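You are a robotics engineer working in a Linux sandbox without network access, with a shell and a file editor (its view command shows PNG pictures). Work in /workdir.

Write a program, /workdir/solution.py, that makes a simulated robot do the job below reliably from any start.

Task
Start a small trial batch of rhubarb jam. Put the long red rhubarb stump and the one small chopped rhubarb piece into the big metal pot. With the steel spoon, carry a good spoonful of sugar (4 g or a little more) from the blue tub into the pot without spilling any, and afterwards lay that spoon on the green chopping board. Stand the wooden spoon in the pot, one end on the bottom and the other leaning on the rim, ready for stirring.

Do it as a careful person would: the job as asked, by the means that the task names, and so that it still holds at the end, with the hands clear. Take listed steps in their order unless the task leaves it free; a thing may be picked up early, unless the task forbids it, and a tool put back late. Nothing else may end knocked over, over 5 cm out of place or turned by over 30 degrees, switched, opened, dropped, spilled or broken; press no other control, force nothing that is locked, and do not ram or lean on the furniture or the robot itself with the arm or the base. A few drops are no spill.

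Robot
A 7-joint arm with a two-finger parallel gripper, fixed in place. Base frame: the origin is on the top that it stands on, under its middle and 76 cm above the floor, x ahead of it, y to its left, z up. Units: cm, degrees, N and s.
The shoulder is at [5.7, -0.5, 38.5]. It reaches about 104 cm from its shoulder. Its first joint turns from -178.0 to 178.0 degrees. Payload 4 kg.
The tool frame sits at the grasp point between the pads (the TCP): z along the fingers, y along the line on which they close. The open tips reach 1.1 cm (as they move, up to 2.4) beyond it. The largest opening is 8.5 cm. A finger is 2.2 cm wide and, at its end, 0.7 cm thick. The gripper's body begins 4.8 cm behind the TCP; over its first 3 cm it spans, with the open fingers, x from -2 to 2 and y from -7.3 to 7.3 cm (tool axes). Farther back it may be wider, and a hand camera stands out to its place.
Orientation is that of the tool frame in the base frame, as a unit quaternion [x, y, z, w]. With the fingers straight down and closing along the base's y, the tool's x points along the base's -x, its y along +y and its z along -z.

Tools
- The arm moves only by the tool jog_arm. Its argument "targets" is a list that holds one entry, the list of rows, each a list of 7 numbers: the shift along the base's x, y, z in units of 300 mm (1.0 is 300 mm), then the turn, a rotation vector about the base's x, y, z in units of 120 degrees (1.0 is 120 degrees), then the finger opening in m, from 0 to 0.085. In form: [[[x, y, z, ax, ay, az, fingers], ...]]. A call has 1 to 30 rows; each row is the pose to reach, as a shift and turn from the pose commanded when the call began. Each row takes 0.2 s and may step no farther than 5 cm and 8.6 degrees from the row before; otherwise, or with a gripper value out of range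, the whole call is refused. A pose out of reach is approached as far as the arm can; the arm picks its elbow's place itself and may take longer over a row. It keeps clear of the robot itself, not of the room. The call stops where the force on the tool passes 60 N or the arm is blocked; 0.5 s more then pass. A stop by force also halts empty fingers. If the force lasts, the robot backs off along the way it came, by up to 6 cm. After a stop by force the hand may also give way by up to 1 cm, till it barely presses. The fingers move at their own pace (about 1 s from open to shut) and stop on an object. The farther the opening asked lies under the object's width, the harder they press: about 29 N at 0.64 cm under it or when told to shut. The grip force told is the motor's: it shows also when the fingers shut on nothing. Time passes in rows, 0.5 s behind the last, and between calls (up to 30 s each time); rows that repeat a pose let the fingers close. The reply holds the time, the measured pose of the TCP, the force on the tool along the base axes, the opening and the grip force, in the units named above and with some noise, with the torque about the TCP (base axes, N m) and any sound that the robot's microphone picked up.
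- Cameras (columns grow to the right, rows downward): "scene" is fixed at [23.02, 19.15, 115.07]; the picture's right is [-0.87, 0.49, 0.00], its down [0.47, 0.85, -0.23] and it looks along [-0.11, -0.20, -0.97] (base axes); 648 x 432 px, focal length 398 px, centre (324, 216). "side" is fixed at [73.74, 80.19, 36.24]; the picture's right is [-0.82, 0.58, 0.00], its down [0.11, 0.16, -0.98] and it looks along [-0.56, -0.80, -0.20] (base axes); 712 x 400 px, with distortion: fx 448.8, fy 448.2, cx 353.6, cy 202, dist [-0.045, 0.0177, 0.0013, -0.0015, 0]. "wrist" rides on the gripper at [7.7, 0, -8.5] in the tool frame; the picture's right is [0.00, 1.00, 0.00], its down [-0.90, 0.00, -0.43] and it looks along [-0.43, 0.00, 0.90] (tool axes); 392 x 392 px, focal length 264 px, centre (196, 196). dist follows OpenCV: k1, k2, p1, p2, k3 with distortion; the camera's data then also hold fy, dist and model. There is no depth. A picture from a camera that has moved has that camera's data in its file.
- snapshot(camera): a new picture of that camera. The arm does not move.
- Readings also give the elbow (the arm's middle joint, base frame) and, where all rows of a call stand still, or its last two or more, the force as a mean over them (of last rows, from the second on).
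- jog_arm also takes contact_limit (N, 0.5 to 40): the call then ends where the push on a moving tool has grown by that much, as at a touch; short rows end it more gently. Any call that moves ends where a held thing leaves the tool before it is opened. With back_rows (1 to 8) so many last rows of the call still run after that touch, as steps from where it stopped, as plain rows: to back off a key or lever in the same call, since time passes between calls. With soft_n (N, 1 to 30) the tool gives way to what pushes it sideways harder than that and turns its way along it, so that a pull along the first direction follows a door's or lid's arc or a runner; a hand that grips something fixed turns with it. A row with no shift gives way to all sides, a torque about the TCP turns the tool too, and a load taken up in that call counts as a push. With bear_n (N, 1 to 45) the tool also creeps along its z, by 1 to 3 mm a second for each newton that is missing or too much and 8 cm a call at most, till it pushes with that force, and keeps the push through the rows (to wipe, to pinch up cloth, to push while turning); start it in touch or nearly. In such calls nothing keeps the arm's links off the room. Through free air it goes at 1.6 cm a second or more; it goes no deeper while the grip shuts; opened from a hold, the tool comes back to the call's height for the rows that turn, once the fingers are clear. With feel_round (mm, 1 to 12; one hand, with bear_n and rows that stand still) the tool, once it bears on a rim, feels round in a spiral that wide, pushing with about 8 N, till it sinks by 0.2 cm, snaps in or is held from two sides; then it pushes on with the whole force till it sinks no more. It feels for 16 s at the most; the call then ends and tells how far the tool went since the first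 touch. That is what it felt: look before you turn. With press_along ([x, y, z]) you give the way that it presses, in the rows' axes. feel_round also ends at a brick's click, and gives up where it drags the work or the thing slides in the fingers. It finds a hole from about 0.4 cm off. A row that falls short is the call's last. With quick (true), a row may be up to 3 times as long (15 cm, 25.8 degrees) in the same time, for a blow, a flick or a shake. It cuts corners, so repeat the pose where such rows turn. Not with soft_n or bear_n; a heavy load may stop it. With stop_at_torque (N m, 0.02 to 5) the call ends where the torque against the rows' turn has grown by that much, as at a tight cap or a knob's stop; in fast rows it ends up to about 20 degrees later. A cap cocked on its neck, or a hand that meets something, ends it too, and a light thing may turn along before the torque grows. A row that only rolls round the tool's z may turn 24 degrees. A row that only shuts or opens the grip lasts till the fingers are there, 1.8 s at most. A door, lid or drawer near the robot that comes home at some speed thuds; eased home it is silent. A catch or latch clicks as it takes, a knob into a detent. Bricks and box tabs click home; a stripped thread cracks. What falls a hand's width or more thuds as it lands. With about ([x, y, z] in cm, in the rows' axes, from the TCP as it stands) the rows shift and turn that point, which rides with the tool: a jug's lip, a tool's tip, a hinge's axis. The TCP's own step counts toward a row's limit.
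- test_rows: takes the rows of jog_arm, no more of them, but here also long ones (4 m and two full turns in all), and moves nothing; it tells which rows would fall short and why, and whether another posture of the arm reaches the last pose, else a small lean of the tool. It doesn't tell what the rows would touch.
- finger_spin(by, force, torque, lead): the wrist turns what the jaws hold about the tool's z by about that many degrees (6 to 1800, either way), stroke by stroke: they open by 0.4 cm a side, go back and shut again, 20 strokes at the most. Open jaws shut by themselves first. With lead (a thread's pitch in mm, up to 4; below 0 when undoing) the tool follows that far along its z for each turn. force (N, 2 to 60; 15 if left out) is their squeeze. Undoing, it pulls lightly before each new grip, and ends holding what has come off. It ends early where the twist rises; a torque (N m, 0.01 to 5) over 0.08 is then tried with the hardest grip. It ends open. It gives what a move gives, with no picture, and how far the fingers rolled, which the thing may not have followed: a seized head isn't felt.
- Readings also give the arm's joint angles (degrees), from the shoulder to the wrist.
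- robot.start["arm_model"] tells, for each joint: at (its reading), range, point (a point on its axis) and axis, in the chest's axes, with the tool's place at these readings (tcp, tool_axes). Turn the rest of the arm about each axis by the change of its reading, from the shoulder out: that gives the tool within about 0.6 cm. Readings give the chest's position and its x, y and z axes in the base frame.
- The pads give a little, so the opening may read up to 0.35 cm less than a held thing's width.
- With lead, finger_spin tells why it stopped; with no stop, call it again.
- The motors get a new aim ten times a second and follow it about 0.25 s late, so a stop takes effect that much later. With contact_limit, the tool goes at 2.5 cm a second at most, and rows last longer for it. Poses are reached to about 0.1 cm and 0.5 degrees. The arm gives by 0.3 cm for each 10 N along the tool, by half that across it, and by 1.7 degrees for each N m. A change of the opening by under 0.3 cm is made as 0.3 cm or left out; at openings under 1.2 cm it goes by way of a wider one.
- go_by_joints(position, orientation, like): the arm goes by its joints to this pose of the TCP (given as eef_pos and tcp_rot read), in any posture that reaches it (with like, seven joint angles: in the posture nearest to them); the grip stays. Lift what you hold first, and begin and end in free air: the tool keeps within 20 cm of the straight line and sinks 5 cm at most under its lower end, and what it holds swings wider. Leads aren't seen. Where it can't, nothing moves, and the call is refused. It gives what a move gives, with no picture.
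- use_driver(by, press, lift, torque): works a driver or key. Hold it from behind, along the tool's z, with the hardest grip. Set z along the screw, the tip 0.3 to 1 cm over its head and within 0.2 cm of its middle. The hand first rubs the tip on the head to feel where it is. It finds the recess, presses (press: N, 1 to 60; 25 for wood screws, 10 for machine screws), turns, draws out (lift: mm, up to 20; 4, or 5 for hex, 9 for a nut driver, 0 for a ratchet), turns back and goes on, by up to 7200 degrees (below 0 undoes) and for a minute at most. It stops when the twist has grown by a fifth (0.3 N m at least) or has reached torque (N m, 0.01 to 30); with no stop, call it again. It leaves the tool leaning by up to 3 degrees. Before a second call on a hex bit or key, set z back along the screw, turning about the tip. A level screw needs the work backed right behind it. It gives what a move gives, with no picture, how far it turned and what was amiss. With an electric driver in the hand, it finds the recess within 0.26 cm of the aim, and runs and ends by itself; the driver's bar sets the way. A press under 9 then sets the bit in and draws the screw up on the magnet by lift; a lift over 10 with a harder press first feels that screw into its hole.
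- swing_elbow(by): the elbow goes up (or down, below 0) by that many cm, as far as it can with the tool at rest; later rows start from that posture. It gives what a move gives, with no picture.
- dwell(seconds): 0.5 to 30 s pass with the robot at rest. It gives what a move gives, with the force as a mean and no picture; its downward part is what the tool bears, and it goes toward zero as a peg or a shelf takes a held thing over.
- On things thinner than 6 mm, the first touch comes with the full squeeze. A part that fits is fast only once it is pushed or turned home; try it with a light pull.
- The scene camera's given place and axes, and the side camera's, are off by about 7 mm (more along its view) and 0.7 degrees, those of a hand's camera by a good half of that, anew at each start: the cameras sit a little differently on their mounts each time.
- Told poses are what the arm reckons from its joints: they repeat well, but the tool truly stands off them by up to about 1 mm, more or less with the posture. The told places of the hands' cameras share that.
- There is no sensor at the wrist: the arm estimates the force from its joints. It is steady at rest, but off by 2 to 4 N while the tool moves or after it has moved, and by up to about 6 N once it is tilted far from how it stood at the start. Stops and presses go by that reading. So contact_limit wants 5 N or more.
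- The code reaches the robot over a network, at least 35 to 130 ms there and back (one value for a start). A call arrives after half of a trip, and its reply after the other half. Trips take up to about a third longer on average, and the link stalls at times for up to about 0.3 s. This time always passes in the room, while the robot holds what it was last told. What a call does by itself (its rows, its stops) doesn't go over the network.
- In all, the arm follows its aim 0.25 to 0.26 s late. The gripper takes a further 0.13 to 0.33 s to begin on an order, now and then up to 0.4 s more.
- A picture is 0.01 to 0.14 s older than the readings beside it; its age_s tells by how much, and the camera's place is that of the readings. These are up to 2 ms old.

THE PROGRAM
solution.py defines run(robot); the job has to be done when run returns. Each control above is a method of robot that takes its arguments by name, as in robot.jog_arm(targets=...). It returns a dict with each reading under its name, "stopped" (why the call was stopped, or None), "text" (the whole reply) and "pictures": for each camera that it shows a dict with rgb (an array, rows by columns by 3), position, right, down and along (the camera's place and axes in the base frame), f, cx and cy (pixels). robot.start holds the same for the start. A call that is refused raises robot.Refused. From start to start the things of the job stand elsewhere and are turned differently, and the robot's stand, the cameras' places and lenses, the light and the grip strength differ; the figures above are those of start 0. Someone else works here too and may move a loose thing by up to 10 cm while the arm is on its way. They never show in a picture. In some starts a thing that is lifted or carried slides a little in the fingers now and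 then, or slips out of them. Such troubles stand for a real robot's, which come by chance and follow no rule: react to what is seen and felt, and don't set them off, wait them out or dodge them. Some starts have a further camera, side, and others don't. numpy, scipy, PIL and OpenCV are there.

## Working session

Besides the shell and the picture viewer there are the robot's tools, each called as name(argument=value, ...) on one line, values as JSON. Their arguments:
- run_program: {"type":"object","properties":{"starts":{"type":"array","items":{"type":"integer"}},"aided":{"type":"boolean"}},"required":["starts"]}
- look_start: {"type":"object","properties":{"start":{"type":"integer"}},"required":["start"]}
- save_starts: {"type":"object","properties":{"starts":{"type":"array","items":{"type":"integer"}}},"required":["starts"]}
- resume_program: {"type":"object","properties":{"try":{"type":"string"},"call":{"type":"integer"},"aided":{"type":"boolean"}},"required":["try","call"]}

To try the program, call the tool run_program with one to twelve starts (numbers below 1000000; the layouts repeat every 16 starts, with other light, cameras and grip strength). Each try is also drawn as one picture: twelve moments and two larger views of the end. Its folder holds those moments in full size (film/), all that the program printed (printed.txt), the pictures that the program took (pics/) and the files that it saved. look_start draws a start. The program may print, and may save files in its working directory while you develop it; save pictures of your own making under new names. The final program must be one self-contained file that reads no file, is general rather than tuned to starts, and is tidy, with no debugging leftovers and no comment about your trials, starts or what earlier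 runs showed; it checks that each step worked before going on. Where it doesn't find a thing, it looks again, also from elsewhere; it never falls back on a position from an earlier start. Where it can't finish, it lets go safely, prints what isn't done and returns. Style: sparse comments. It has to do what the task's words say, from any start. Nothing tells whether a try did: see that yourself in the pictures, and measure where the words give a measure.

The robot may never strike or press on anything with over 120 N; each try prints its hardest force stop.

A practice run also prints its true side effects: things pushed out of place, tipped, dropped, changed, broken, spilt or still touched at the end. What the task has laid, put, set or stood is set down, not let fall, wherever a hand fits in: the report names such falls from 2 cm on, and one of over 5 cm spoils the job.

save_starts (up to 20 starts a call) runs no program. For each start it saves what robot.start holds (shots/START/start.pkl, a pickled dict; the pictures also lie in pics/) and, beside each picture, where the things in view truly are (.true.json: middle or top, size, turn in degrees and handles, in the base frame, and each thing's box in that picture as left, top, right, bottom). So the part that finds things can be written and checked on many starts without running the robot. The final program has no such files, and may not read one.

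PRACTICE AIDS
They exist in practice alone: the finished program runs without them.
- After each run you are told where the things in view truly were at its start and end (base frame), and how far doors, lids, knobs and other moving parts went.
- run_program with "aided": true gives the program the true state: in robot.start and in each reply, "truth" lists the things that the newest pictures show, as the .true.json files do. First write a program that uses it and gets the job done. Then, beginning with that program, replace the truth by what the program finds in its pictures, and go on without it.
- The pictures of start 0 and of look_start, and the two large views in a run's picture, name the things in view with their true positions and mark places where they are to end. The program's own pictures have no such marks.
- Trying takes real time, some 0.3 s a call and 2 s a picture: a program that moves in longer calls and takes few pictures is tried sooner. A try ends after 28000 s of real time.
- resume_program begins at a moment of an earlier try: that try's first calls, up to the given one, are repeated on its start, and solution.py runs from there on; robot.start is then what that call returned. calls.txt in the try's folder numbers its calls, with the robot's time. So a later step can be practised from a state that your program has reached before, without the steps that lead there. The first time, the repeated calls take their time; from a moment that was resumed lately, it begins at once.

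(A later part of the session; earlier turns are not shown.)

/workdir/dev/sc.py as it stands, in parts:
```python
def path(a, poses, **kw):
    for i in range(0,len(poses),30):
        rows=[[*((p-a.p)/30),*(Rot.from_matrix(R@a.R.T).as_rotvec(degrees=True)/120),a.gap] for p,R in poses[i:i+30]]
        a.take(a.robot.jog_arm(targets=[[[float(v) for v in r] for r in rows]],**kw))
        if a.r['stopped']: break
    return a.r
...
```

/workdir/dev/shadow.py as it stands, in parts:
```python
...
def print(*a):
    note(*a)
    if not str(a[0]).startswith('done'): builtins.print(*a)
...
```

View /workdir/pics/pick.png

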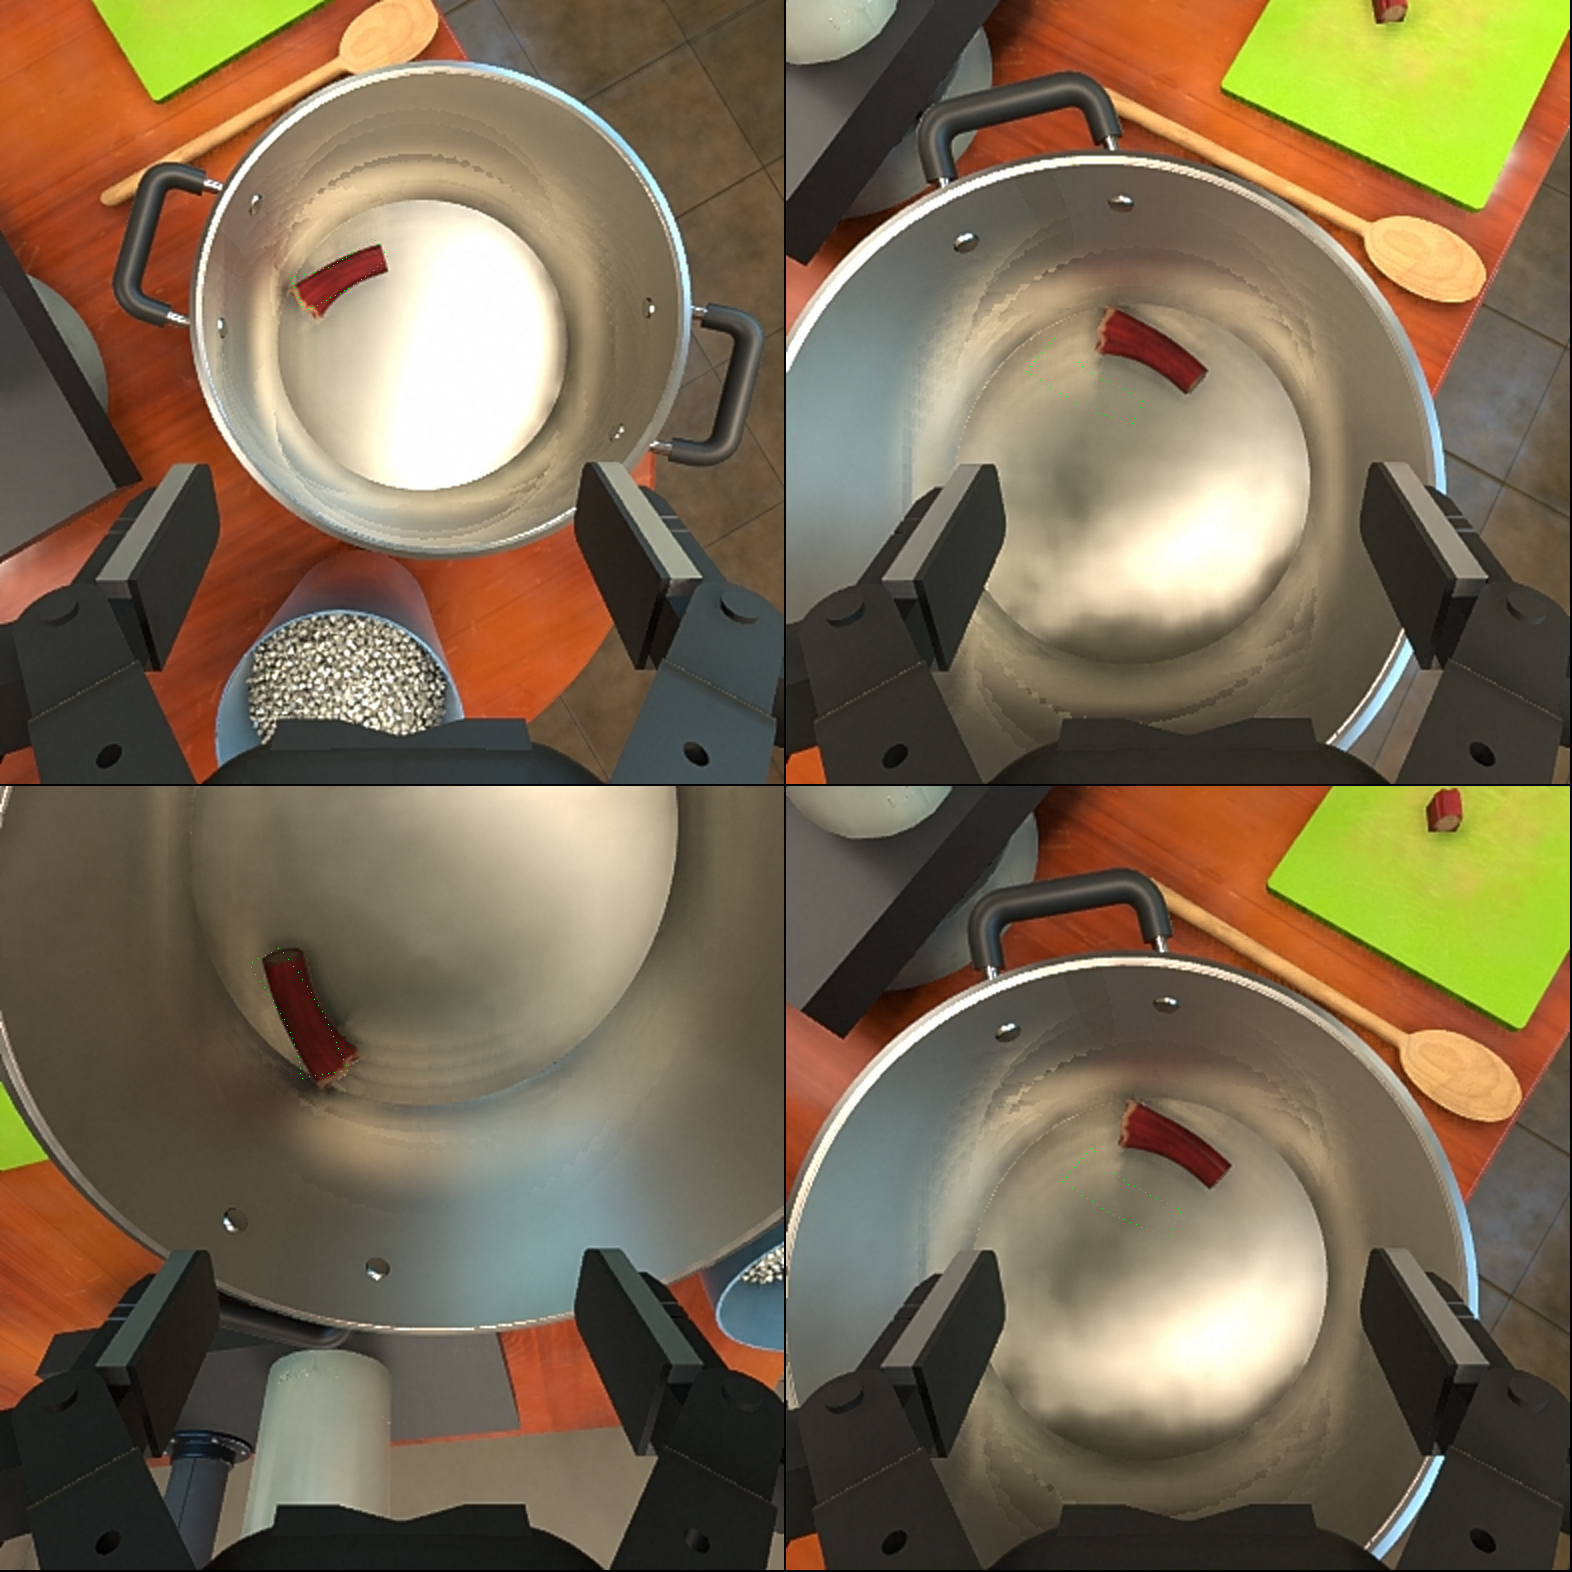

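```bash
cd /workdir && sed -n '110,260p' runs/041_start1211/calls.txt | cut -c1-130; ls runs/041_start1211/pics | head -20
```

```text
110 206.3 s go_by_joints
111 207.7 s jog_arm
112 209.9 s jog_arm
113 211.5 s jog_arm
114 213.2 s jog_arm
115 215.6 s jog_arm
116 217.8 s jog_arm
117 223.2 s go_by_joints
118 228.7 s go_by_joints
119 229.2 s snapshot
120 231.4 s jog_arm
121 231.9 s snapshot
122 233.3 s jog_arm
123 236.2 s jog_arm
124 238.0 s jog_arm
125 239.5 s jog_arm
126 241.8 s jog_arm
127 244.2 s jog_arm
128 246.4 s go_by_joints
129 246.9 s snapshot
130 249.5 s go_by_joints
131 250.0 s snapshot
132 252.4 s jog_arm
133 252.9 s snapshot
134 254.7 s jog_arm
135 257.5 s jog_arm
136 259.3 s jog_arm
137 260.7 s jog_arm
138 263.0 s jog_arm
139 265.6 s jog_arm
140 267.8 s go_by_joints
141 268.3 s snapshot
142 270.9 s go_by_joints
143 271.4 s snapshot
144 273.9 s jog_arm
145 274.4 s snapshot
146 276.1 s jog_arm
147 278.9 s jog_arm
148 280.7 s jog_arm
149 282.7 s jog_arm
150 283.2 s snapshot
151 286.6 s jog_arm
152 291.4 s go_by_joints
153 295.4 s go_by_joints
154 299.8 s go_by_joints
155 304.1 s go_by_joints
156 304.6 s snapshot
157 305.1 s snapshot
158 306.8 s jog_arm
159 313.1 s jog_arm
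160 319.1 s jog_arm
161 322.6 s jog_arm
162 324.8 s jog_arm
163 325.3 s snapshot
164 326.2 s snapshot
165 327.9 s jog_arm
166 334.1 s jog_arm
167 340.1 s jog_arm
168 343.5 s jog_arm
169 345.7 s jog_arm
170 346.3 s snapshot
171 347.2 s snapshot
172 349.0 s jog_arm
173 355.2 s jog_arm
174 361.2 s jog_arm
175 364.7 s jog_arm
176 366.9 s jog_arm
177 367.4 s snapshot
178 368.3 s snapshot
179 370.0 s jog_arm
180 376.2 s jog_arm
181 382.2 s jog_arm
182 385.6 s jog_arm
183 387.8 s jog_arm
184 388.4 s snapshot
185 394.6 s jog_arm
186 395.1 s snapshot
187 399.6 s jog_arm
188 403.8 s jog_arm
189 405.6 s jog_arm
190 412.3 s jog_arm
191 412.8 s snapshot
192 413.7 s snapshot
193 416.2 s go_by_joints
194 417.6 s go_by_joints
195 419.0 s go_by_joints
196 419.5 s snapshot
197 420.1 s snapshot
198 421.8 s jog_arm
199 428.0 s jog_arm
200 434.0 s jog_arm
201 437.4 s jog_arm
202 439.6 s jog_arm
203 440.2 s snapshot
204 446.3 s jog_arm
205 446.8 s snapshot
206 451.3 s jog_arm
207 455.5 s jog_arm
208 457.3 s jog_arm
209 463.9 s jog_arm
210 464.4 s snapshot
211 469.4 s go_by_joints
212 474.1 s go_by_joints
213 477.4 s go_by_joints
214 480.5 s go_by_joints
215 481.1 s snapshot
216 483.8 s jog_arm
217 486.3 s jog_arm
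218 487.9 s jog_arm
219 490.3 s jog_arm
220 492.5 s jog_arm
221 493.1 s snapshot
222 496.2 s go_by_joints
223 498.8 s go_by_joints
224 499.3 s snapshot
225 501.6 s jog_arm
226 502.1 s snapshot
227 503.8 s jog_arm
228 506.4 s jog_arm
229 508.2 s jog_arm
230 510.7 s jog_arm
231 512.9 s go_by_joints
232 514.8 s go_by_joints
233 516.7 s go_by_joints
234 518.6 s go_by_joints
235 520.5 s go_by_joints
236 521.0 s snapshot
237 525.7 s jog_arm
238 527.3 s jog_arm
239 529.1 s jog_arm
240 531.6 s jog_arm
241 533.8 s jog_arm
242 535.8 s go_by_joints
243 536.3 s snapshot
000_scene.json
000_scene.png
000_side.json
000_side.png
000_wrist.json
000_wrist.png
005_wrist.json
005_wrist.png
008_wrist.json
008_wrist.png
010_wrist.json
010_wrist.png
013_wrist.json
013_wrist.png
015_wrist.json
015_wrist.png
017_wrist.json
017_wrist.png
022_wrist.json
022_wrist.png
```

```bash
cd /workdir && cat > dev/loaded2.py <<'EOF'
import glob,numpy as np,cv2,json,os,sys
def loaded(run):
    L=[l.split() for l in open(f'/workdir/runs/{run}/calls.txt')]
    L=[l for l in L if l and l[0].isdigit()]
    pics=sorted(glob.glob(f'/workdir/runs/{run}/pics/*_wrist.png'),key=lambda p:int(os.path.basename(p).split('_')[0]))
    snaps=[i for i,l in enumerate(L) if l[3]=='snapshot']
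    if len(pics)==len(snaps)+1: pics=pics[1:]
    out=[]
    for i in range(5,len(L)):
        d=[float(L[j][1])-float(L[j-1][1]) for j in range(i-4,i)]
        if L[i][3]=='snapshot' and all(L[j][3]=='jog_arm' for j in range(i-5,i)) and 5.5<d[0]<7.5 and 5.5<d[1]<7.5 and 3<d[2]<4.5:
            out.append((int(L[i][0]),pics[snaps.index(i)] if len(pics)==len(snaps) else None))
    return out,len(pics),len(snaps)
if __name__=='__main__':
    tiles=[]
    for run in sys.argv[1:]:
        o,a,b=loaded(run); print(run,[(k,os.path.basename(p)) for k,p in o],a,b)
        for k,p in o:
            if p:
                im=cv2.imread(p)[40:180,136:256]
                im=cv2.resize(im,None,fx=3,fy=3,interpolation=cv2.INTER_CUBIC)
                cv2.putText(im,f'{run[4:]} {k}',(5,20),0,0.6,(0,255,0),2)
                tiles.append(im)
    n=5
    while len(tiles)%n: tiles.append(0*tiles[0])
    cv2.imwrite('/workdir/pics/pick.png',np.vstack([np.hstack(tiles[i:i+n]) for i in range(0,len(tiles),n)]))
EOF
python3 dev/loaded2.py 041_start1211 041_start1209 041_start1212 041_start120[1-8] 2>&1 | head; python3 dev/loaded2.py 041_start1211 041_start1209 041_start1212 041_start1201 041_start1202 041_start1203 041_start1204 041_start1205 041_start1206 041_start1207 041_start1208 041_start1210
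```

```text
041_start1211 [(163, '197_wrist.png'), (170, '205_wrist.png'), (177, '213_wrist.png'), (184, '221_wrist.png'), (203, '242_wrist.png')] 68 68
041_start1209 [(137, '167_wrist.png'), (144, '176_wrist.png')] 52 52
041_start1212 [(120, '149_wrist.png'), (127, '157_wrist.png')] 50 50
Traceback (most recent call last):
  File "/workdir/dev/loaded2.py", line 17, in <module>
    o,a,b=loaded(run); print(run,[(k,os.path.basename(p)) for k,p in o],a,b)
          ~~~~~~^^^^^
  File "/workdir/dev/loaded2.py", line 3, in loaded
    L=[l.split() for l in open(f'/workdir/runs/{run}/calls.txt')]
                          ~~~~^^^^^^^^^^^^^^^^^^^^^^^^^^^^^^^^^^
041_start1211 [(163, '197_wrist.png'), (170, '205_wrist.png'), (177, '213_wrist.png'), (184, '221_wrist.png'), (203, '242_wrist.png')] 68 68
041_start1209 [(137, '167_wrist.png'), (144, '176_wrist.png')] 52 52
041_start1212 [(120, '149_wrist.png'), (127, '157_wrist.png')] 50 50
041_start1201 [(137, '167_wrist.png')] 50 50
041_start1202 [(145, '176_wrist.png')] 53 53
041_start1203 [(138, '168_wrist.png')] 50 50
041_start1204 [(119, '145_wrist.png')] 48 48
041_start1205 [(138, '168_wrist.png')] 50 50
041_start1206 [(137, '168_wrist.png')] 50 50
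041_start1207 [(140, '170_wrist.png')] 50 50
041_start1208 [(168, '202_wrist.png')] 56 56
041_start1210 [(137, '167_wrist.png')] 50 50
```

View /workdir/pics/pick.png

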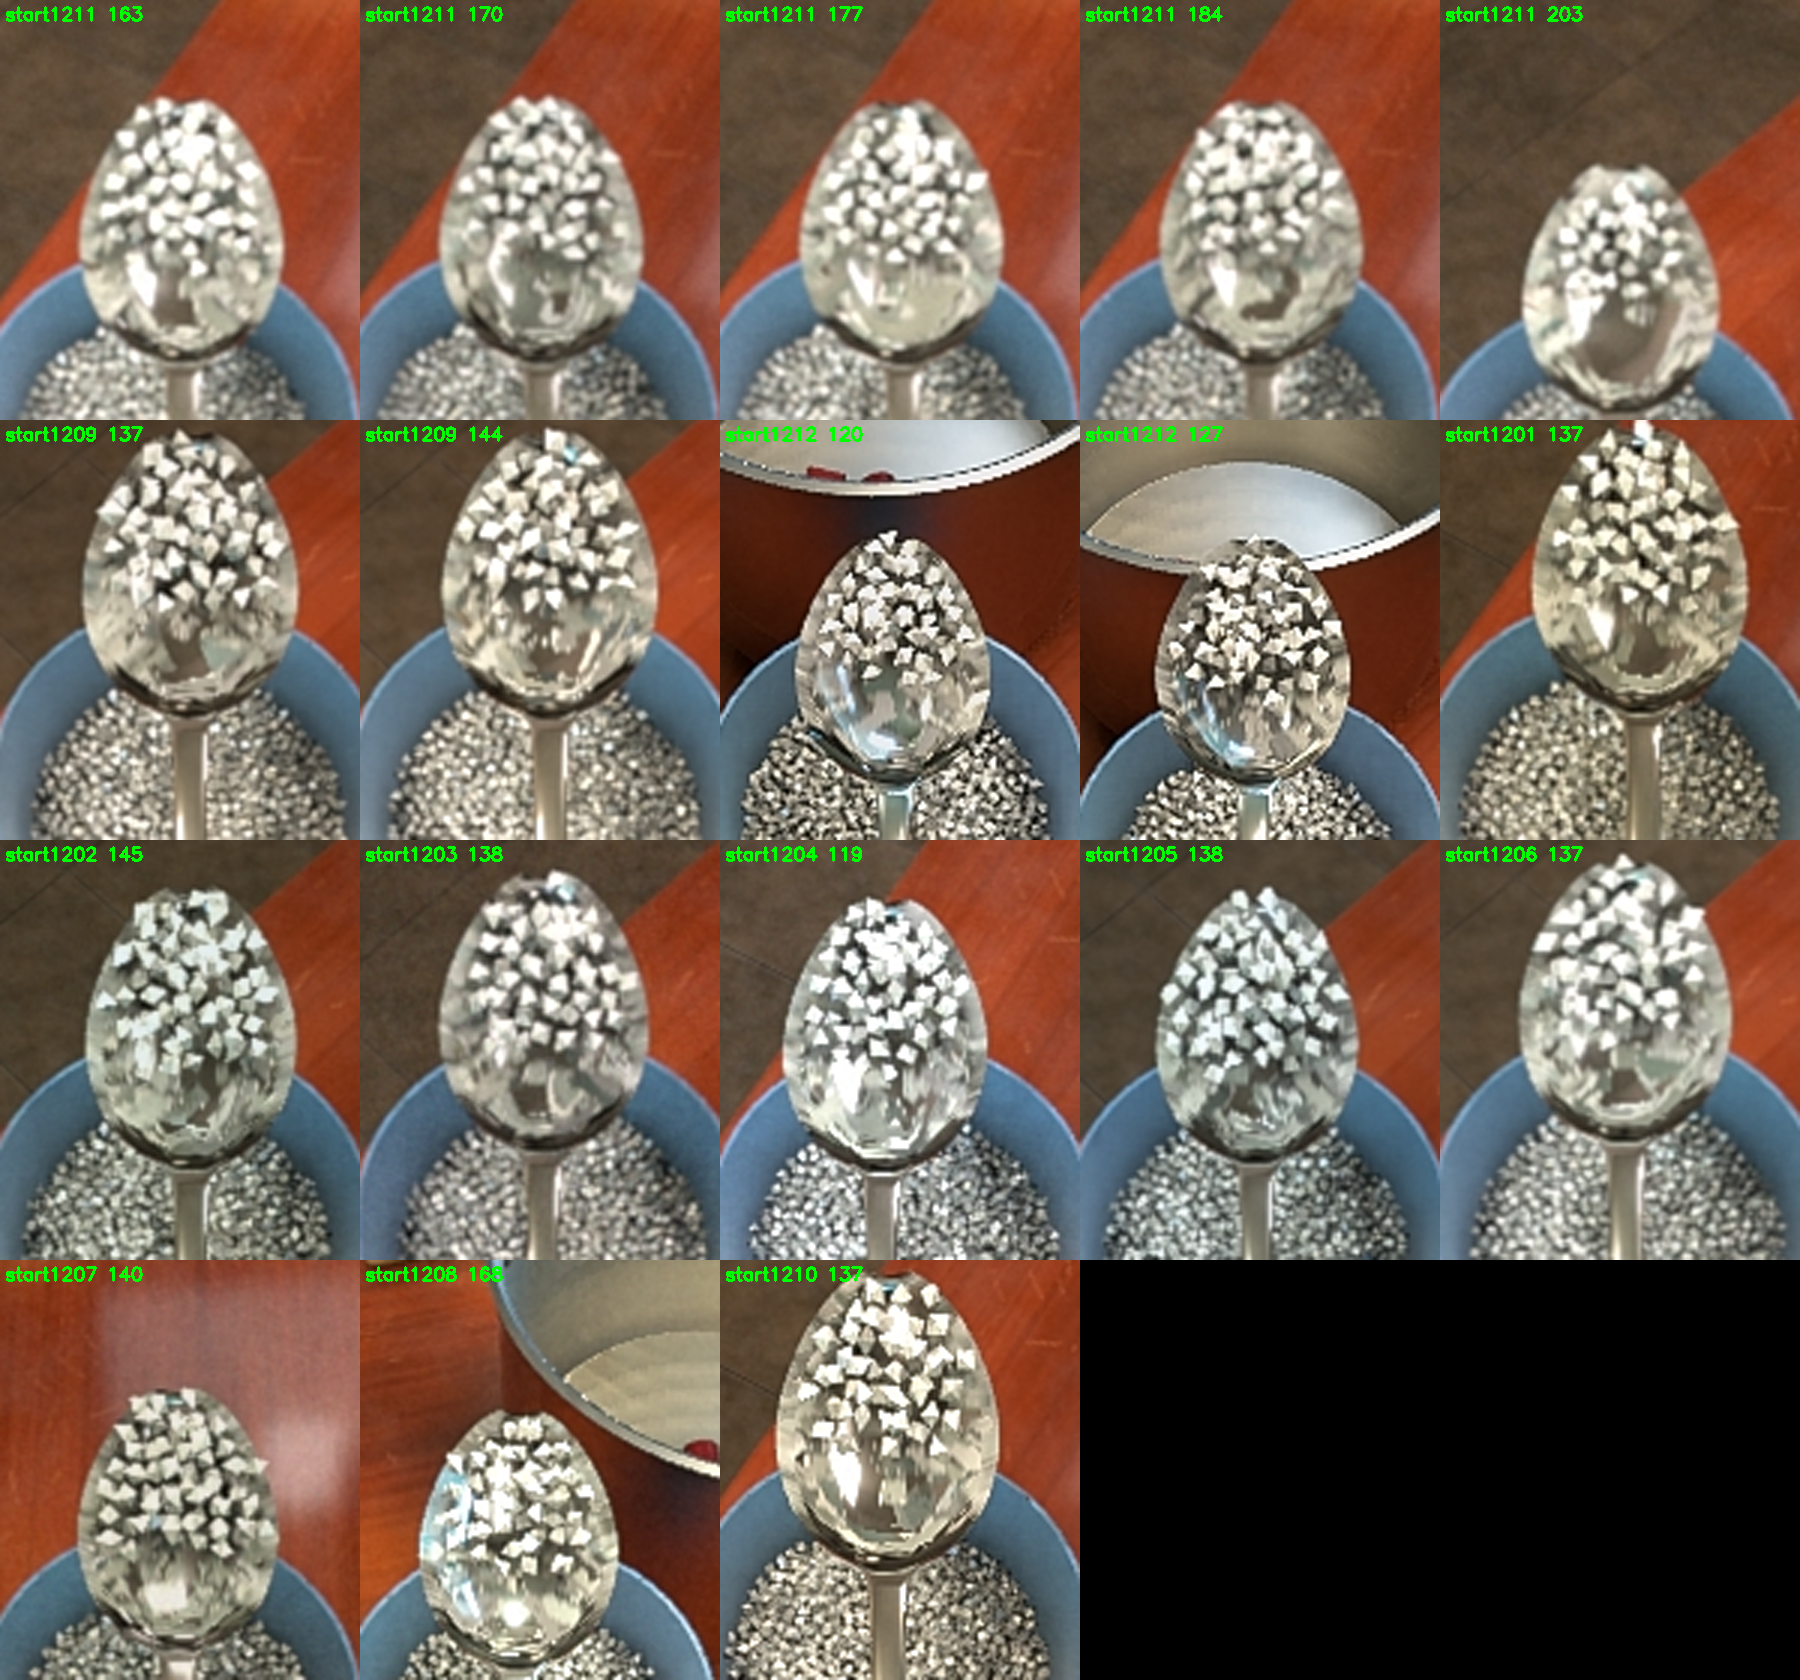

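```bash
cd /workdir && cp solution.py dev/final_041.py && cat dev/scoop_only.py && cat dev/sg.py | head -80 && printf 'def run(robot):\n    robot.dwell(seconds=0.5)\n' > solution.py
```

```text
def run(robot):
    global EXIT_PITCH, LEAST_SUGAR, MOST_SUGAR
    seed = int(abs(np.asarray(robot.start['pictures']['wrist']['rgb'], float).sum())) % 100000
    EXIT_PITCH, LEAST_SUGAR, MOST_SUGAR = int(np.random.default_rng(seed).integers(45, 51)), 0.01, 99
    print('pitch', EXIT_PITCH)
    c = Cook(robot)
    def one():
        c.need(POT, TUB)
        if c.sugar_level is None:
            c.sugar_level = c.eyes.sugar_level(c.view_from(c.things[TUB][:3, 3] + [0, 0, 10], 24, 2.5))
        for _ in range(3):
            if c.ready_to_scoop(): break
            c.fetch_spoon()
        c.scoop()
    c.attempt(c.survey); c.attempt(one); c.eyes.dump()
exec(open('/workdir/dev/lib.py').read())
W={'037_start74':7,'037_start75':3,'037_start76':6,'037_start77':3,'037_start78':4,'037_start79':5,'037_start80':5,'037_start84':6,'037_start92':6,'037_start100':5,'037_start108':5,'037_start116':5}
if os.path.exists('/workdir/dev/weights.json'): W.update(json.load(open('/workdir/dev/weights.json')))
def samples(extra=()):
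    out=[]
    for run in [*W,*extra]:
        f=f'/tmp/sg_{run}.pkl'
        if not os.path.exists(f):
            d=pickle.load(open(f'/workdir/runs/{run}/log.pkl','rb')); st=d['start']
            mount=np.linalg.inv(pose_of(st))@View(st['pictures']['wrist']).frame
            S=[]
            for e in d['log']:
                if ('hold',) in e['use'] and 'fit' in e:
                    v=View(e['view'],mount); v.adjust(d['off'],e['gap']); g=[u[1] for u in e['use'] if u[0]=='load']
                    S.append((v.__dict__,e['fit'],g[0] if g else None))
            pickle.dump(S,open(f,'wb'))
        S=pickle.load(open(f,'rb'))
        for i,(vd,T,g) in enumerate(S):
            v=View.__new__(View); v.__dict__=vd
            out.append((run,v,T,g,W.get(run) if i==len(S)-1 else None))
    return out
def rect(v,T,cell=0.05):
    x, y = np.mgrid[2.8:10.2:cell, -2.6:2.6:cell]
    return x,y,sample(v.rgb, v.project(apply(T, np.dstack([x, y, 0 * x + 1.55]))))
if __name__=='__main__':
    ims=[]
    for run,v,T,g,w in sorted([s for s in samples() if s[4]],key=lambda s:s[4]):
        im=cv2.resize(rect(v,T)[2][::-1].clip(0,255).astype(np.uint8),None,fx=2,fy=2,interpolation=cv2.INTER_CUBIC)
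        cv2.putText(im,f'{run[9:]} {w} ({g:.1f})',(2,285),0,.6,(0,255,0),2); ims.append(im)
    save('pick',ims,6)
```

resume_program(try="041_start1211", call=184)

```text
start 1211: the program ran to its end; ended at 390 s after 1 calls; force stops 0; side effects: spilled 5 ml or g; spilled 5 ml, and the words allow no drop; dessert spoon is still touched; something was spilt; picture: runs/042_start1211/film.png
truly, at the start (base frame, cm): rhubarb stump middle [40.0, 23.3, 1.7], turned -76.0 degrees; stock pot middle [33.0, -9.0, 8.0], turned -45.0 degrees; rhubarb piece middle [32.2, 29.3, 1.6], turned -55.0 degrees; spoon middle [5.3, 28.3, 0.9], turned -37.0 degrees; sugar tub middle [18.0, -25.0, 7.3], turned -90.0 degrees; chopping board middle [32.6, 32.9, 0.4], turned -89.0 degrees; wooden spoon middle [32.0, 13.0, 0.8], turned 0.0 degrees; pot top [33.0, -9.0, 0.5], turned -45.0 degrees; rhubarb stalk middle [22.1, 62.8, 26.8], turned -81.0 degrees; rhubarb stalk middle [29.8, 58.7, 20.2], turned -89.0 degrees; rhubarb stalk middle [20.4, 60.2, 19.9], turned -140.0 degrees; rhubarb stalk middle [23.9, 58.9, 14.2], turned -85.0 degrees; rhubarb stalk middle [17.3, 64.8, 19.9], turned 171.0 degrees; rhubarb stalk middle [26.2, 67.6, 23.6], turned -17.0 degrees; rhubarb stalk middle [31.3, 67.0, 24.1], turned -28.0 degrees; rhubarb stalk middle [16.0, 67.0, 22.8], turned -92.0 degrees
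truly, at the end (base frame, cm): rhubarb stump middle [31.4, -10.4, 1.4], turned -137.0 degrees; stock pot middle [33.0, -9.0, 8.0], turned -45.0 degrees; rhubarb piece middle [31.6, -6.0, 1.3], turned -60.0 degrees; spoon middle [23.9, -21.5, 24.6], turned -150.0 degrees; sugar tub middle [18.0, -25.0, 7.3], turned -90.0 degrees; chopping board middle [33.0, 33.2, 0.4], turned -87.0 degrees; wooden spoon middle [32.0, 13.0, 0.8], turned 0.0 degrees; pot top [33.0, -9.0, 0.5], turned -45.0 degrees
truly, parts that move: shutter button slides from 0 (shut) to 2 (open) mm: -0 at the start, -0 to -0 on the way, -0 at the end; bucket handle turns from 0 (shut) to 251 (open) degrees: -0 at the start, -0 to -0 on the way, -0 at the end
```

resume_program(try="041_start1211", call=203)

```text
start 1211: the program ran to its end; ended at 441 s after 1 calls; force stops 0; side effects: spilled 2 ml, and the words allow no drop; dessert spoon is still touched; something was spilt; picture: runs/043_start1211/film.png
truly, at the start (base frame, cm): rhubarb stump middle [40.0, 23.3, 1.7], turned -76.0 degrees; stock pot middle [33.0, -9.0, 8.0], turned -45.0 degrees; rhubarb piece middle [32.2, 29.3, 1.6], turned -55.0 degrees; spoon middle [5.3, 28.3, 0.9], turned -37.0 degrees; sugar tub middle [18.0, -25.0, 7.3], turned -90.0 degrees; chopping board middle [32.6, 32.9, 0.4], turned -89.0 degrees; wooden spoon middle [32.0, 13.0, 0.8], turned 0.0 degrees; pot top [33.0, -9.0, 0.5], turned -45.0 degrees; rhubarb stalk middle [22.1, 62.8, 26.8], turned -81.0 degrees; rhubarb stalk middle [29.8, 58.7, 20.2], turned -89.0 degrees; rhubarb stalk middle [20.4, 60.2, 19.9], turned -140.0 degrees; rhubarb stalk middle [23.9, 58.9, 14.2], turned -85.0 degrees; rhubarb stalk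 middle [17.3, 64.8, 19.9], turned 171.0 degrees; rhubarb stalk middle [26.2, 67.6, 23.6], turned -17.0 degrees; rhubarb stalk middle [31.3, 67.0, 24.1], turned -28.0 degrees; rhubarb stalk middle [16.0, 67.0, 22.8], turned -92.0 degrees
truly, at the end (base frame, cm): rhubarb stump middle [31.4, -10.4, 1.4], turned -137.0 degrees; stock pot middle [33.0, -9.0, 8.0], turned -45.0 degrees; spoon middle [22.9, -20.1, 24.7], turned -135.0 degrees; sugar tub middle [18.0, -25.0, 7.3], turned -90.0 degrees; chopping board middle [33.0, 33.2, 0.4], turned -87.0 degrees; wooden spoon middle [32.0, 13.0, 0.8], turned 0.0 degrees
```

resume_program(try="041_start1212", call=127)

```text
start 1212: the program ran to its end; ended at 254 s after 1 calls; force stops 0; side effects: spilled 6 ml or g; spilled 6 ml, and the words allow no drop; dessert spoon is still touched; something was spilt; picture: runs/044_start1212/film.png
truly, at the start (base frame, cm): rhubarb stump middle [40.0, 28.3, 1.7], turned -76.0 degrees; stock pot middle [33.0, -4.0, 8.0], turned -45.0 degrees; rhubarb piece middle [32.2, 34.3, 1.6], turned -55.0 degrees; spoon middle [9.1, 33.7, 0.9], turned 163.0 degrees; sugar tub middle [18.0, -20.0, 7.3], turned -90.0 degrees; chopping board middle [32.6, 37.9, 0.4], turned -89.0 degrees; wooden spoon middle [32.0, 18.0, 0.8], turned 0.0 degrees; pot top [33.0, -4.0, 0.5], turned -45.0 degrees
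truly, at the end (base frame, cm): rhubarb stump middle [31.1, -5.4, 1.4], turned -136.0 degrees; stock pot middle [33.0, -4.0, 8.0], turned -45.0 degrees; rhubarb piece middle [31.5, -0.9, 1.3], turned -60.0 degrees; spoon middle [13.1, -24.9, 24.7], turned 45.0 degrees; sugar tub middle [18.0, -20.0, 7.3], turned -90.0 degrees; chopping board middle [32.6, 37.9, 0.4], turned -89.0 degrees; wooden spoon middle [32.0, 18.0, 0.8], turned 0.0 degrees; pot top [33.0, -4.0, 0.5], turned -45.0 degrees
truly, parts that move: shutter button slides from 0 (shut) to 2 (open) mm: -0 at the start, -0 to -0 on the way, -0 at the end
```

resume_program(try="041_start1210", call=137)

```text
start 1210: the program ran to its end; ended at 274 s after 1 calls; force stops 0; side effects: spilled 5 ml or g; spilled 5 ml, and the words allow no drop; dessert spoon is still touched; something was spilt; picture: runs/045_start1210/film.png
truly, at the start (base frame, cm): rhubarb stump middle [40.0, 28.3, 1.7], turned -76.0 degrees; stock pot middle [33.0, -4.0, 8.0], turned -45.0 degrees; rhubarb piece middle [32.2, 34.3, 1.6], turned -55.0 degrees; spoon middle [6.2, 27.3, 0.9], turned 128.0 degrees; sugar tub middle [18.0, -20.0, 7.3], turned -90.0 degrees; chopping board middle [32.6, 37.9, 0.4], turned -89.0 degrees; wooden spoon middle [32.0, 18.0, 0.8], turned 0.0 degrees; pot top [33.0, -4.0, 0.5], turned -45.0 degrees
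truly, at the end (base frame, cm): rhubarb stump middle [31.0, -5.4, 1.4], turned -117.0 degrees; stock pot middle [33.0, -4.0, 8.0], turned -45.0 degrees; rhubarb piece middle [35.9, -2.6, 1.3], turned -160.0 degrees; spoon middle [23.9, -16.7, 24.7], turned -150.0 degrees; sugar tub middle [18.0, -20.0, 7.3], turned -90.0 degrees; chopping board middle [32.6, 37.9, 0.4], turned -89.0 degrees; wooden spoon middle [32.0, 18.0, 0.8], turned 0.0 degrees; pot top [33.0, -4.0, 0.5], turned -45.0 degrees
truly, parts that move: shutter button slides from 0 (shut) to 2 (open) mm: -0 at the start, -0 to -0 on the way, -0 at the end; bucket handle turns from 0 (shut) to 251 (open) degrees: -0 at the start, -0 to -0 on the way, -0 at the end
```

```bash
cd /workdir && cp dev/final_041.py solution.py && md5sum solution.py && cat dev/weights.json; echo; cat dev/replay.py | head -70; cat dev/lib.py; ls dev; cat src/c_view.py
```

```text
7be513c7b6d41b4e05b8dfdcfc14436f  solution.py
{"038_start75":3,"038_start108":8,"038_start71":5,"038_start73":4,"038_start67":4,"038_start81":5,"038_start82":3,"038_start83":4,"038_start85":7,"038_start86":4,"038_start87":7,"038_start88":7}

exec(open('/workdir/dev/mock.py').read().rsplit("if __name__",1)[0])
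def replay(run,k,things=None):
    d=pickle.load(open(f'/workdir/runs/{run}/log.pkl','rb')); e=d['log'][k]
    r=Mock(int(run.split('start')[1])%16); r.start=d['start']; r.kin=Kinematics(r.start); r.q=e['q'].copy(); r.gap=e['gap']; r.clutter=d['clutter']
    c=Cook(r); c.things.update(things or d['log'][min(k+1,len(d['log'])-1)]['things']); r.world.update({k:v.copy() for k,v in c.things.items()})
    c.room.clutter=cKDTree(d['clutter']); c.eyes.bare_map=d.get('bare_map'); c.arm.note(r.reply())
    return c,r,d
import pickle,time,glob,sys,os,json
from PIL import Image
for _f in sorted(glob.glob('/workdir/src/[a-z]_*.py')): exec(compile(open(_f).read(),_f,'exec'))
np.set_printoptions(precision=2,suppress=True,linewidth=200)
def save(name,ims,cols=None,scale=1):
    if not isinstance(ims,list): ims=[ims]
    ims=[np.clip(i,0,255).astype(np.uint8) for i in ims]
    ims=[np.dstack([i]*3) if i.ndim==2 else i for i in ims]
    if scale!=1: ims=[cv2.resize(i,None,fx=scale,fy=scale,interpolation=cv2.INTER_CUBIC if scale>1 else cv2.INTER_AREA) for i in ims]
    cols=cols or len(ims); h=max(i.shape[0] for i in ims)+2; w=max(i.shape[1] for i in ims)+2
    M=np.zeros((-(-len(ims)//cols)*h,cols*w,3),np.uint8)
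    for k,i in enumerate(ims): M[k//cols*h:k//cols*h+i.shape[0],k%cols*w:k%cols*w+i.shape[1]]=i
    Image.fromarray(M).save('/workdir/pics/'+name+'.png')
def pose_of(st):
    T=shift(np.array(st['eef_pos'],float)); T[:3,:3]=Rot.from_quat(st['tcp_rot']).as_matrix(); return T
def draw(v,pts,col=(0,255,0),im=None,k=1,r=0):
    if im is None: im=cv2.resize(v.rgb,None,fx=k,fy=k,interpolation=cv2.INTER_CUBIC)
    for u,w in (v.project(pts).reshape(-1,2)+.5)*k-.5: cv2.circle(im,(int(round(u)),int(round(w))),r,col,-1)
    return im
_src=open('/workdir/dev/truth_eyes.py').read(); exec(_src[:_src.index('class Eyes')])
def load_run(run,off=None):
    d=pickle.load(open(f'/workdir/runs/{run}/log.pkl','rb'))
    d['mount']=np.linalg.inv(pose_of(d['start']))@View(d['start']['pictures']['wrist']).frame
    vs=[View(e['view'],d['mount']) for e in d['log']]
    sv=[v for v,e in zip(vs,d['log']) if ('survey',) in e['use']]
    d['off']=mount_offset(sv,8.53) if off is None else off
    for v,e in zip(vs,d['log']):
        v.adjust(d['off'],e['gap']); v.e=e
    d['views']=vs; d['survey']=sv
    return d
base.py
build.sh
build_inject.sh
build_shadow.sh
build_truth.sh
cam.py
clutter.npy
crops.py
dragtest.py
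ed.py
fallback_029.py
final_041.py
holds.py
hs.py
inject.py
kin.py
lib.py
loaded.py
loaded2.py
mkclutter.py
mkscoop.py
mock.py
mockall.sh
mont.py
pick.py
reach.py
replay.py
rh.py
sc.py
scoop_only.py
scores.py
sg.py
shadow.py
show.sh
survey_try.py
t1.py
t10.py
t11.py
t12.py
t13.py
t14.py
t15.py
t16.py
t17.py
t18.py
t19.py
t2.py
t20.py
t21.py
t22.py
t23.py
t24.py
t25.py
t26.py
t27.py
t28.py
t29.py
t3.py
t30.py
t31.py
t32.py
t33.py
t34.py
t35.py
t36.py
t37.py
t38.py
t39.py
t4.py
t40.py
t41.py
t42.py
t43.py
t44.py
t45.py
t46.py
t47.py
t48.py
t49.py
t5.py
t50.py
t51.py
t52.py
t53.py
t54.py
t55.py
t56.py
t57.py
t58.py
t59.py
t6.py
t60.py
t61.py
t62.py
t7.py
t8.py
t9.py
tip.py
tk.py
truth_eyes.py
walltest.py
weights.json
where.py


class View:
    """A picture with its camera; frame has the axes right, down, along."""

    def __init__(self, picture, mount=np.eye(4)):
        self.rgb = np.asarray(picture["rgb"], np.float32)
        self.frame = shift(np.array(picture["position"], float))
        axes = np.column_stack([picture[k] for k in ("right", "down", "along")])
        self.frame[:3, :3] = Rot.from_matrix(axes).as_matrix()
        self.focal = np.array([picture["f"], picture.get("fy", picture["f"])], float)
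        self.centre = np.array([picture["cx"], picture["cy"]], float) - 0.5
        self.hand = self.frame @ np.linalg.inv(mount)
        self.usable = np.ones(self.rgb.shape[:2], np.uint8)
        self.depth = np.full(self.rgb.shape[:2], np.nan, np.float32)

    @property
    def eye(self):
        return self.frame[:3, 3]

    def project(self, p):
        local = (p - self.eye) @ self.frame[:3, :3]
        return local[..., :2] / local[..., 2:].clip(0.5) * self.focal + self.centre

    def rays(self, uv):
        flat = (uv - self.centre) / self.focal
        return np.concatenate([flat, np.ones_like(flat[..., :1])], -1) @ self.frame[:3, :3].T

    def covered_by(self, corners):
        """The pixels behind the convex body with these corners."""
        mask = np.zeros(self.usable.shape, np.uint8)
        corners = corners[(corners - self.eye) @ self.frame[:3, 2] > 0.5]
        if len(corners):
            cv2.fillConvexPoly(mask, cv2.convexHull(self.project(corners).astype(np.int32)), 1)
        return mask > 0

    def adjust(self, offset, gap):
        """Shift the camera on its mount and mark the pixels that the hand hides."""
        self.frame[:3, 3] += self.hand[:3, :3] @ offset
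        self.usable[:] = 1
        for side in (-1, 1):
            tip = 1.4 + (FINGER_REACH - 1.1) * np.sqrt(max(0, 1 - (gap / OPEN) ** 2))
            pad = box((-1.3, 1.3), (gap / 2 - 0.15, gap / 2 + 1.1), (-3, tip))
            link = np.vstack([box((-2, 2), (gap / 2 + 0.3, gap / 2 + 2.6), (tip - 5.5, tip - 4.2)),
                              box((-2, 2), (1.2, 6), (-6, -5.5))])
            back = np.vstack([box((-1, 1), (gap / 2, gap / 2 + 1.6), (tip - 1.2, tip - 1)), link])
            for part in (pad, link, back, box((-2, 2), (0, 4), (-6, -4.6))):
                self.usable[self.covered_by(apply(self.hand, part * [1, side, 1]))] = 0


def box(*spans):
    return np.array(list(itertools.product(*spans)), float)


def sample(image, uv, outside=0):
    """The image's values at any array of pixel places."""
    flat = uv.reshape(-1, 2).astype(np.float32)
    grid = np.resize(flat, (len(flat) // 1024 + 1, 1024, 2))
    values = cv2.remap(image, grid, None, cv2.INTER_LINEAR, borderValue=(outside,) * 4)
    return values.reshape(-1, *image.shape[2:])[:len(flat)].reshape(uv.shape[:-1] + image.shape[2:])


def blur(image, sigma):
    return cv2.GaussianBlur(image, (0, 0), sigma)


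def climb(score, start, spans, rounds=4, count=7):
    """Grid search that closes in on the best of score(candidates)."""
    best, spans = np.array(start, float), np.array(spans, float)
    for n in np.broadcast_to(count, rounds):
        candidates = best + box(*[np.linspace(-s, s, n if s else 1) for s in spans])
        values = score(candidates)
        best, spans = candidates[values.argmax()], spans * 2.4 / (n - 1)
    return best, values.max()


def mount_offset(views, gap):
    """How far the hand's camera sits off its told place, from the light side faces of the open pads."""
    gray = np.log(np.mean([v.rgb.mean(2) for v in views], 0) + 8)
    inner, outer = gap / 2, gap / 2 + 0.7
    edges = [((1.1, y, z), (0, way, 0)) for y, way in ((inner, 1), (outer, -1)) for z in np.linspace(-2.4, 0.6, 10)]
    edges += [((1.1, y, -2.65), (0, 0, 1)) for y in np.linspace(inner + 0.15, outer - 0.15, 5)]
    places, inward = np.vstack([edges, np.array(edges) * [1, -1, 1]]).transpose(1, 0, 2)
    view, offset = views[0], np.zeros(3)
    for span, count, sigma, step in ((1.8, 31, 1.5, 0.1), (0.2, 9, 0.7, 0.05)):
        image = blur(gray, sigma)

        def score(offsets):
            inside, outside = (sample(image, view.project(apply(view.hand, places + k * inward - offsets[:, None])),
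                                      np.nan) for k in (step, -step))
            return np.nan_to_num(np.tanh((inside - outside) / 0.3)).mean(1)

        offset, _ = climb(score, offset, [span] * 3, 2, (count, 5))
    return offset


def stereo(view, others, near, far):
    """Points that match between a view and others taken beside it; leaves their depths in the view."""
    def texture(v):
        image = blur(v.rgb, 0.6)
        return (image - blur(image, 3)) * v.usable[..., None]

    def window(a, b):
        return cv2.blur(cv2.transform(a * b, np.ones((1, 3))), (7, 7))

    size = view.usable.shape[::-1]
    K = np.array([[view.focal[0], 0, view.centre[0]], [0, view.focal[1], view.centre[1]], [0, 0, 1]])
    baseline = max(norm(o.eye - view.eye) for o in others)
    inverse = np.arange(1 / far, 1 / near, 1 / (baseline * view.focal[0]))
    own = texture(view)
    power = window(own, own) + 4
    each = np.zeros((len(others), len(inverse), *view.usable.shape), np.float32)
    for other, scores in zip(others, each):
        image, move = texture(other), np.linalg.inv(other.frame) @ view.frame
        for k, w in enumerate(inverse):
            H = K @ (move[:3, :3] + np.outer(move[:3, 3], [0, 0, w])) @ np.linalg.inv(K)
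            seen = cv2.warpPerspective(image, H, size, flags=cv2.INTER_LINEAR | cv2.WARP_INVERSE_MAP)
            scores[k] = window(own, seen) / np.sqrt(power * (window(seen, seen) + 4))
    scores = (each.mean(0) + each.min(0)) / 2
    best = scores[1:-1].argmax(0)[None] + 1
    before, top, after = (np.take_along_axis(scores, best + k, 0)[0] for k in (-1, 0, 1))
    rival = np.where(abs(np.arange(len(inverse))[:, None, None] - best) > 3, scores, -1).max(0)
    good = (top > 0.62) & (top - rival > 0.06) & (top >= np.maximum(before, after)) & (view.usable > 0)
    level = np.where(good, best[0], -9).astype(np.int16)
    cv2.filterSpeckles(level, -9, 60, 1)
    rows, cols = np.nonzero(level >= 0)
    fine = (best[0] + (after - before) / (2 * (2 * top - before - after) + 1e-6))[rows, cols]
    view.depth[rows, cols] = depth = 1 / np.interp(fine, np.arange(len(inverse)), inverse)
    return view.eye + view.rays(np.column_stack([cols, rows])) * depth[:, None]


def solid_parts(points, views):
    """The points on a centimetre grid, without those that most views see through and without stray clusters."""
    beyond = np.array([sample(v.depth, v.project(points), np.nan) - (points - v.eye) @ v.frame[:3, 2] for v in views])
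    points = points[(abs(beyond) < 3).sum(0) > (beyond > 3).sum(0)]
    cells, counts = np.unique(np.round(points), axis=0, return_counts=True)
    cells = cells[counts >= 2]
    links = cKDTree(cells).sparse_distance_matrix(cKDTree(cells), 2.1)
    labels = connected_components(links)[1]
    return cells[np.bincount(labels)[labels] >= 20]
```

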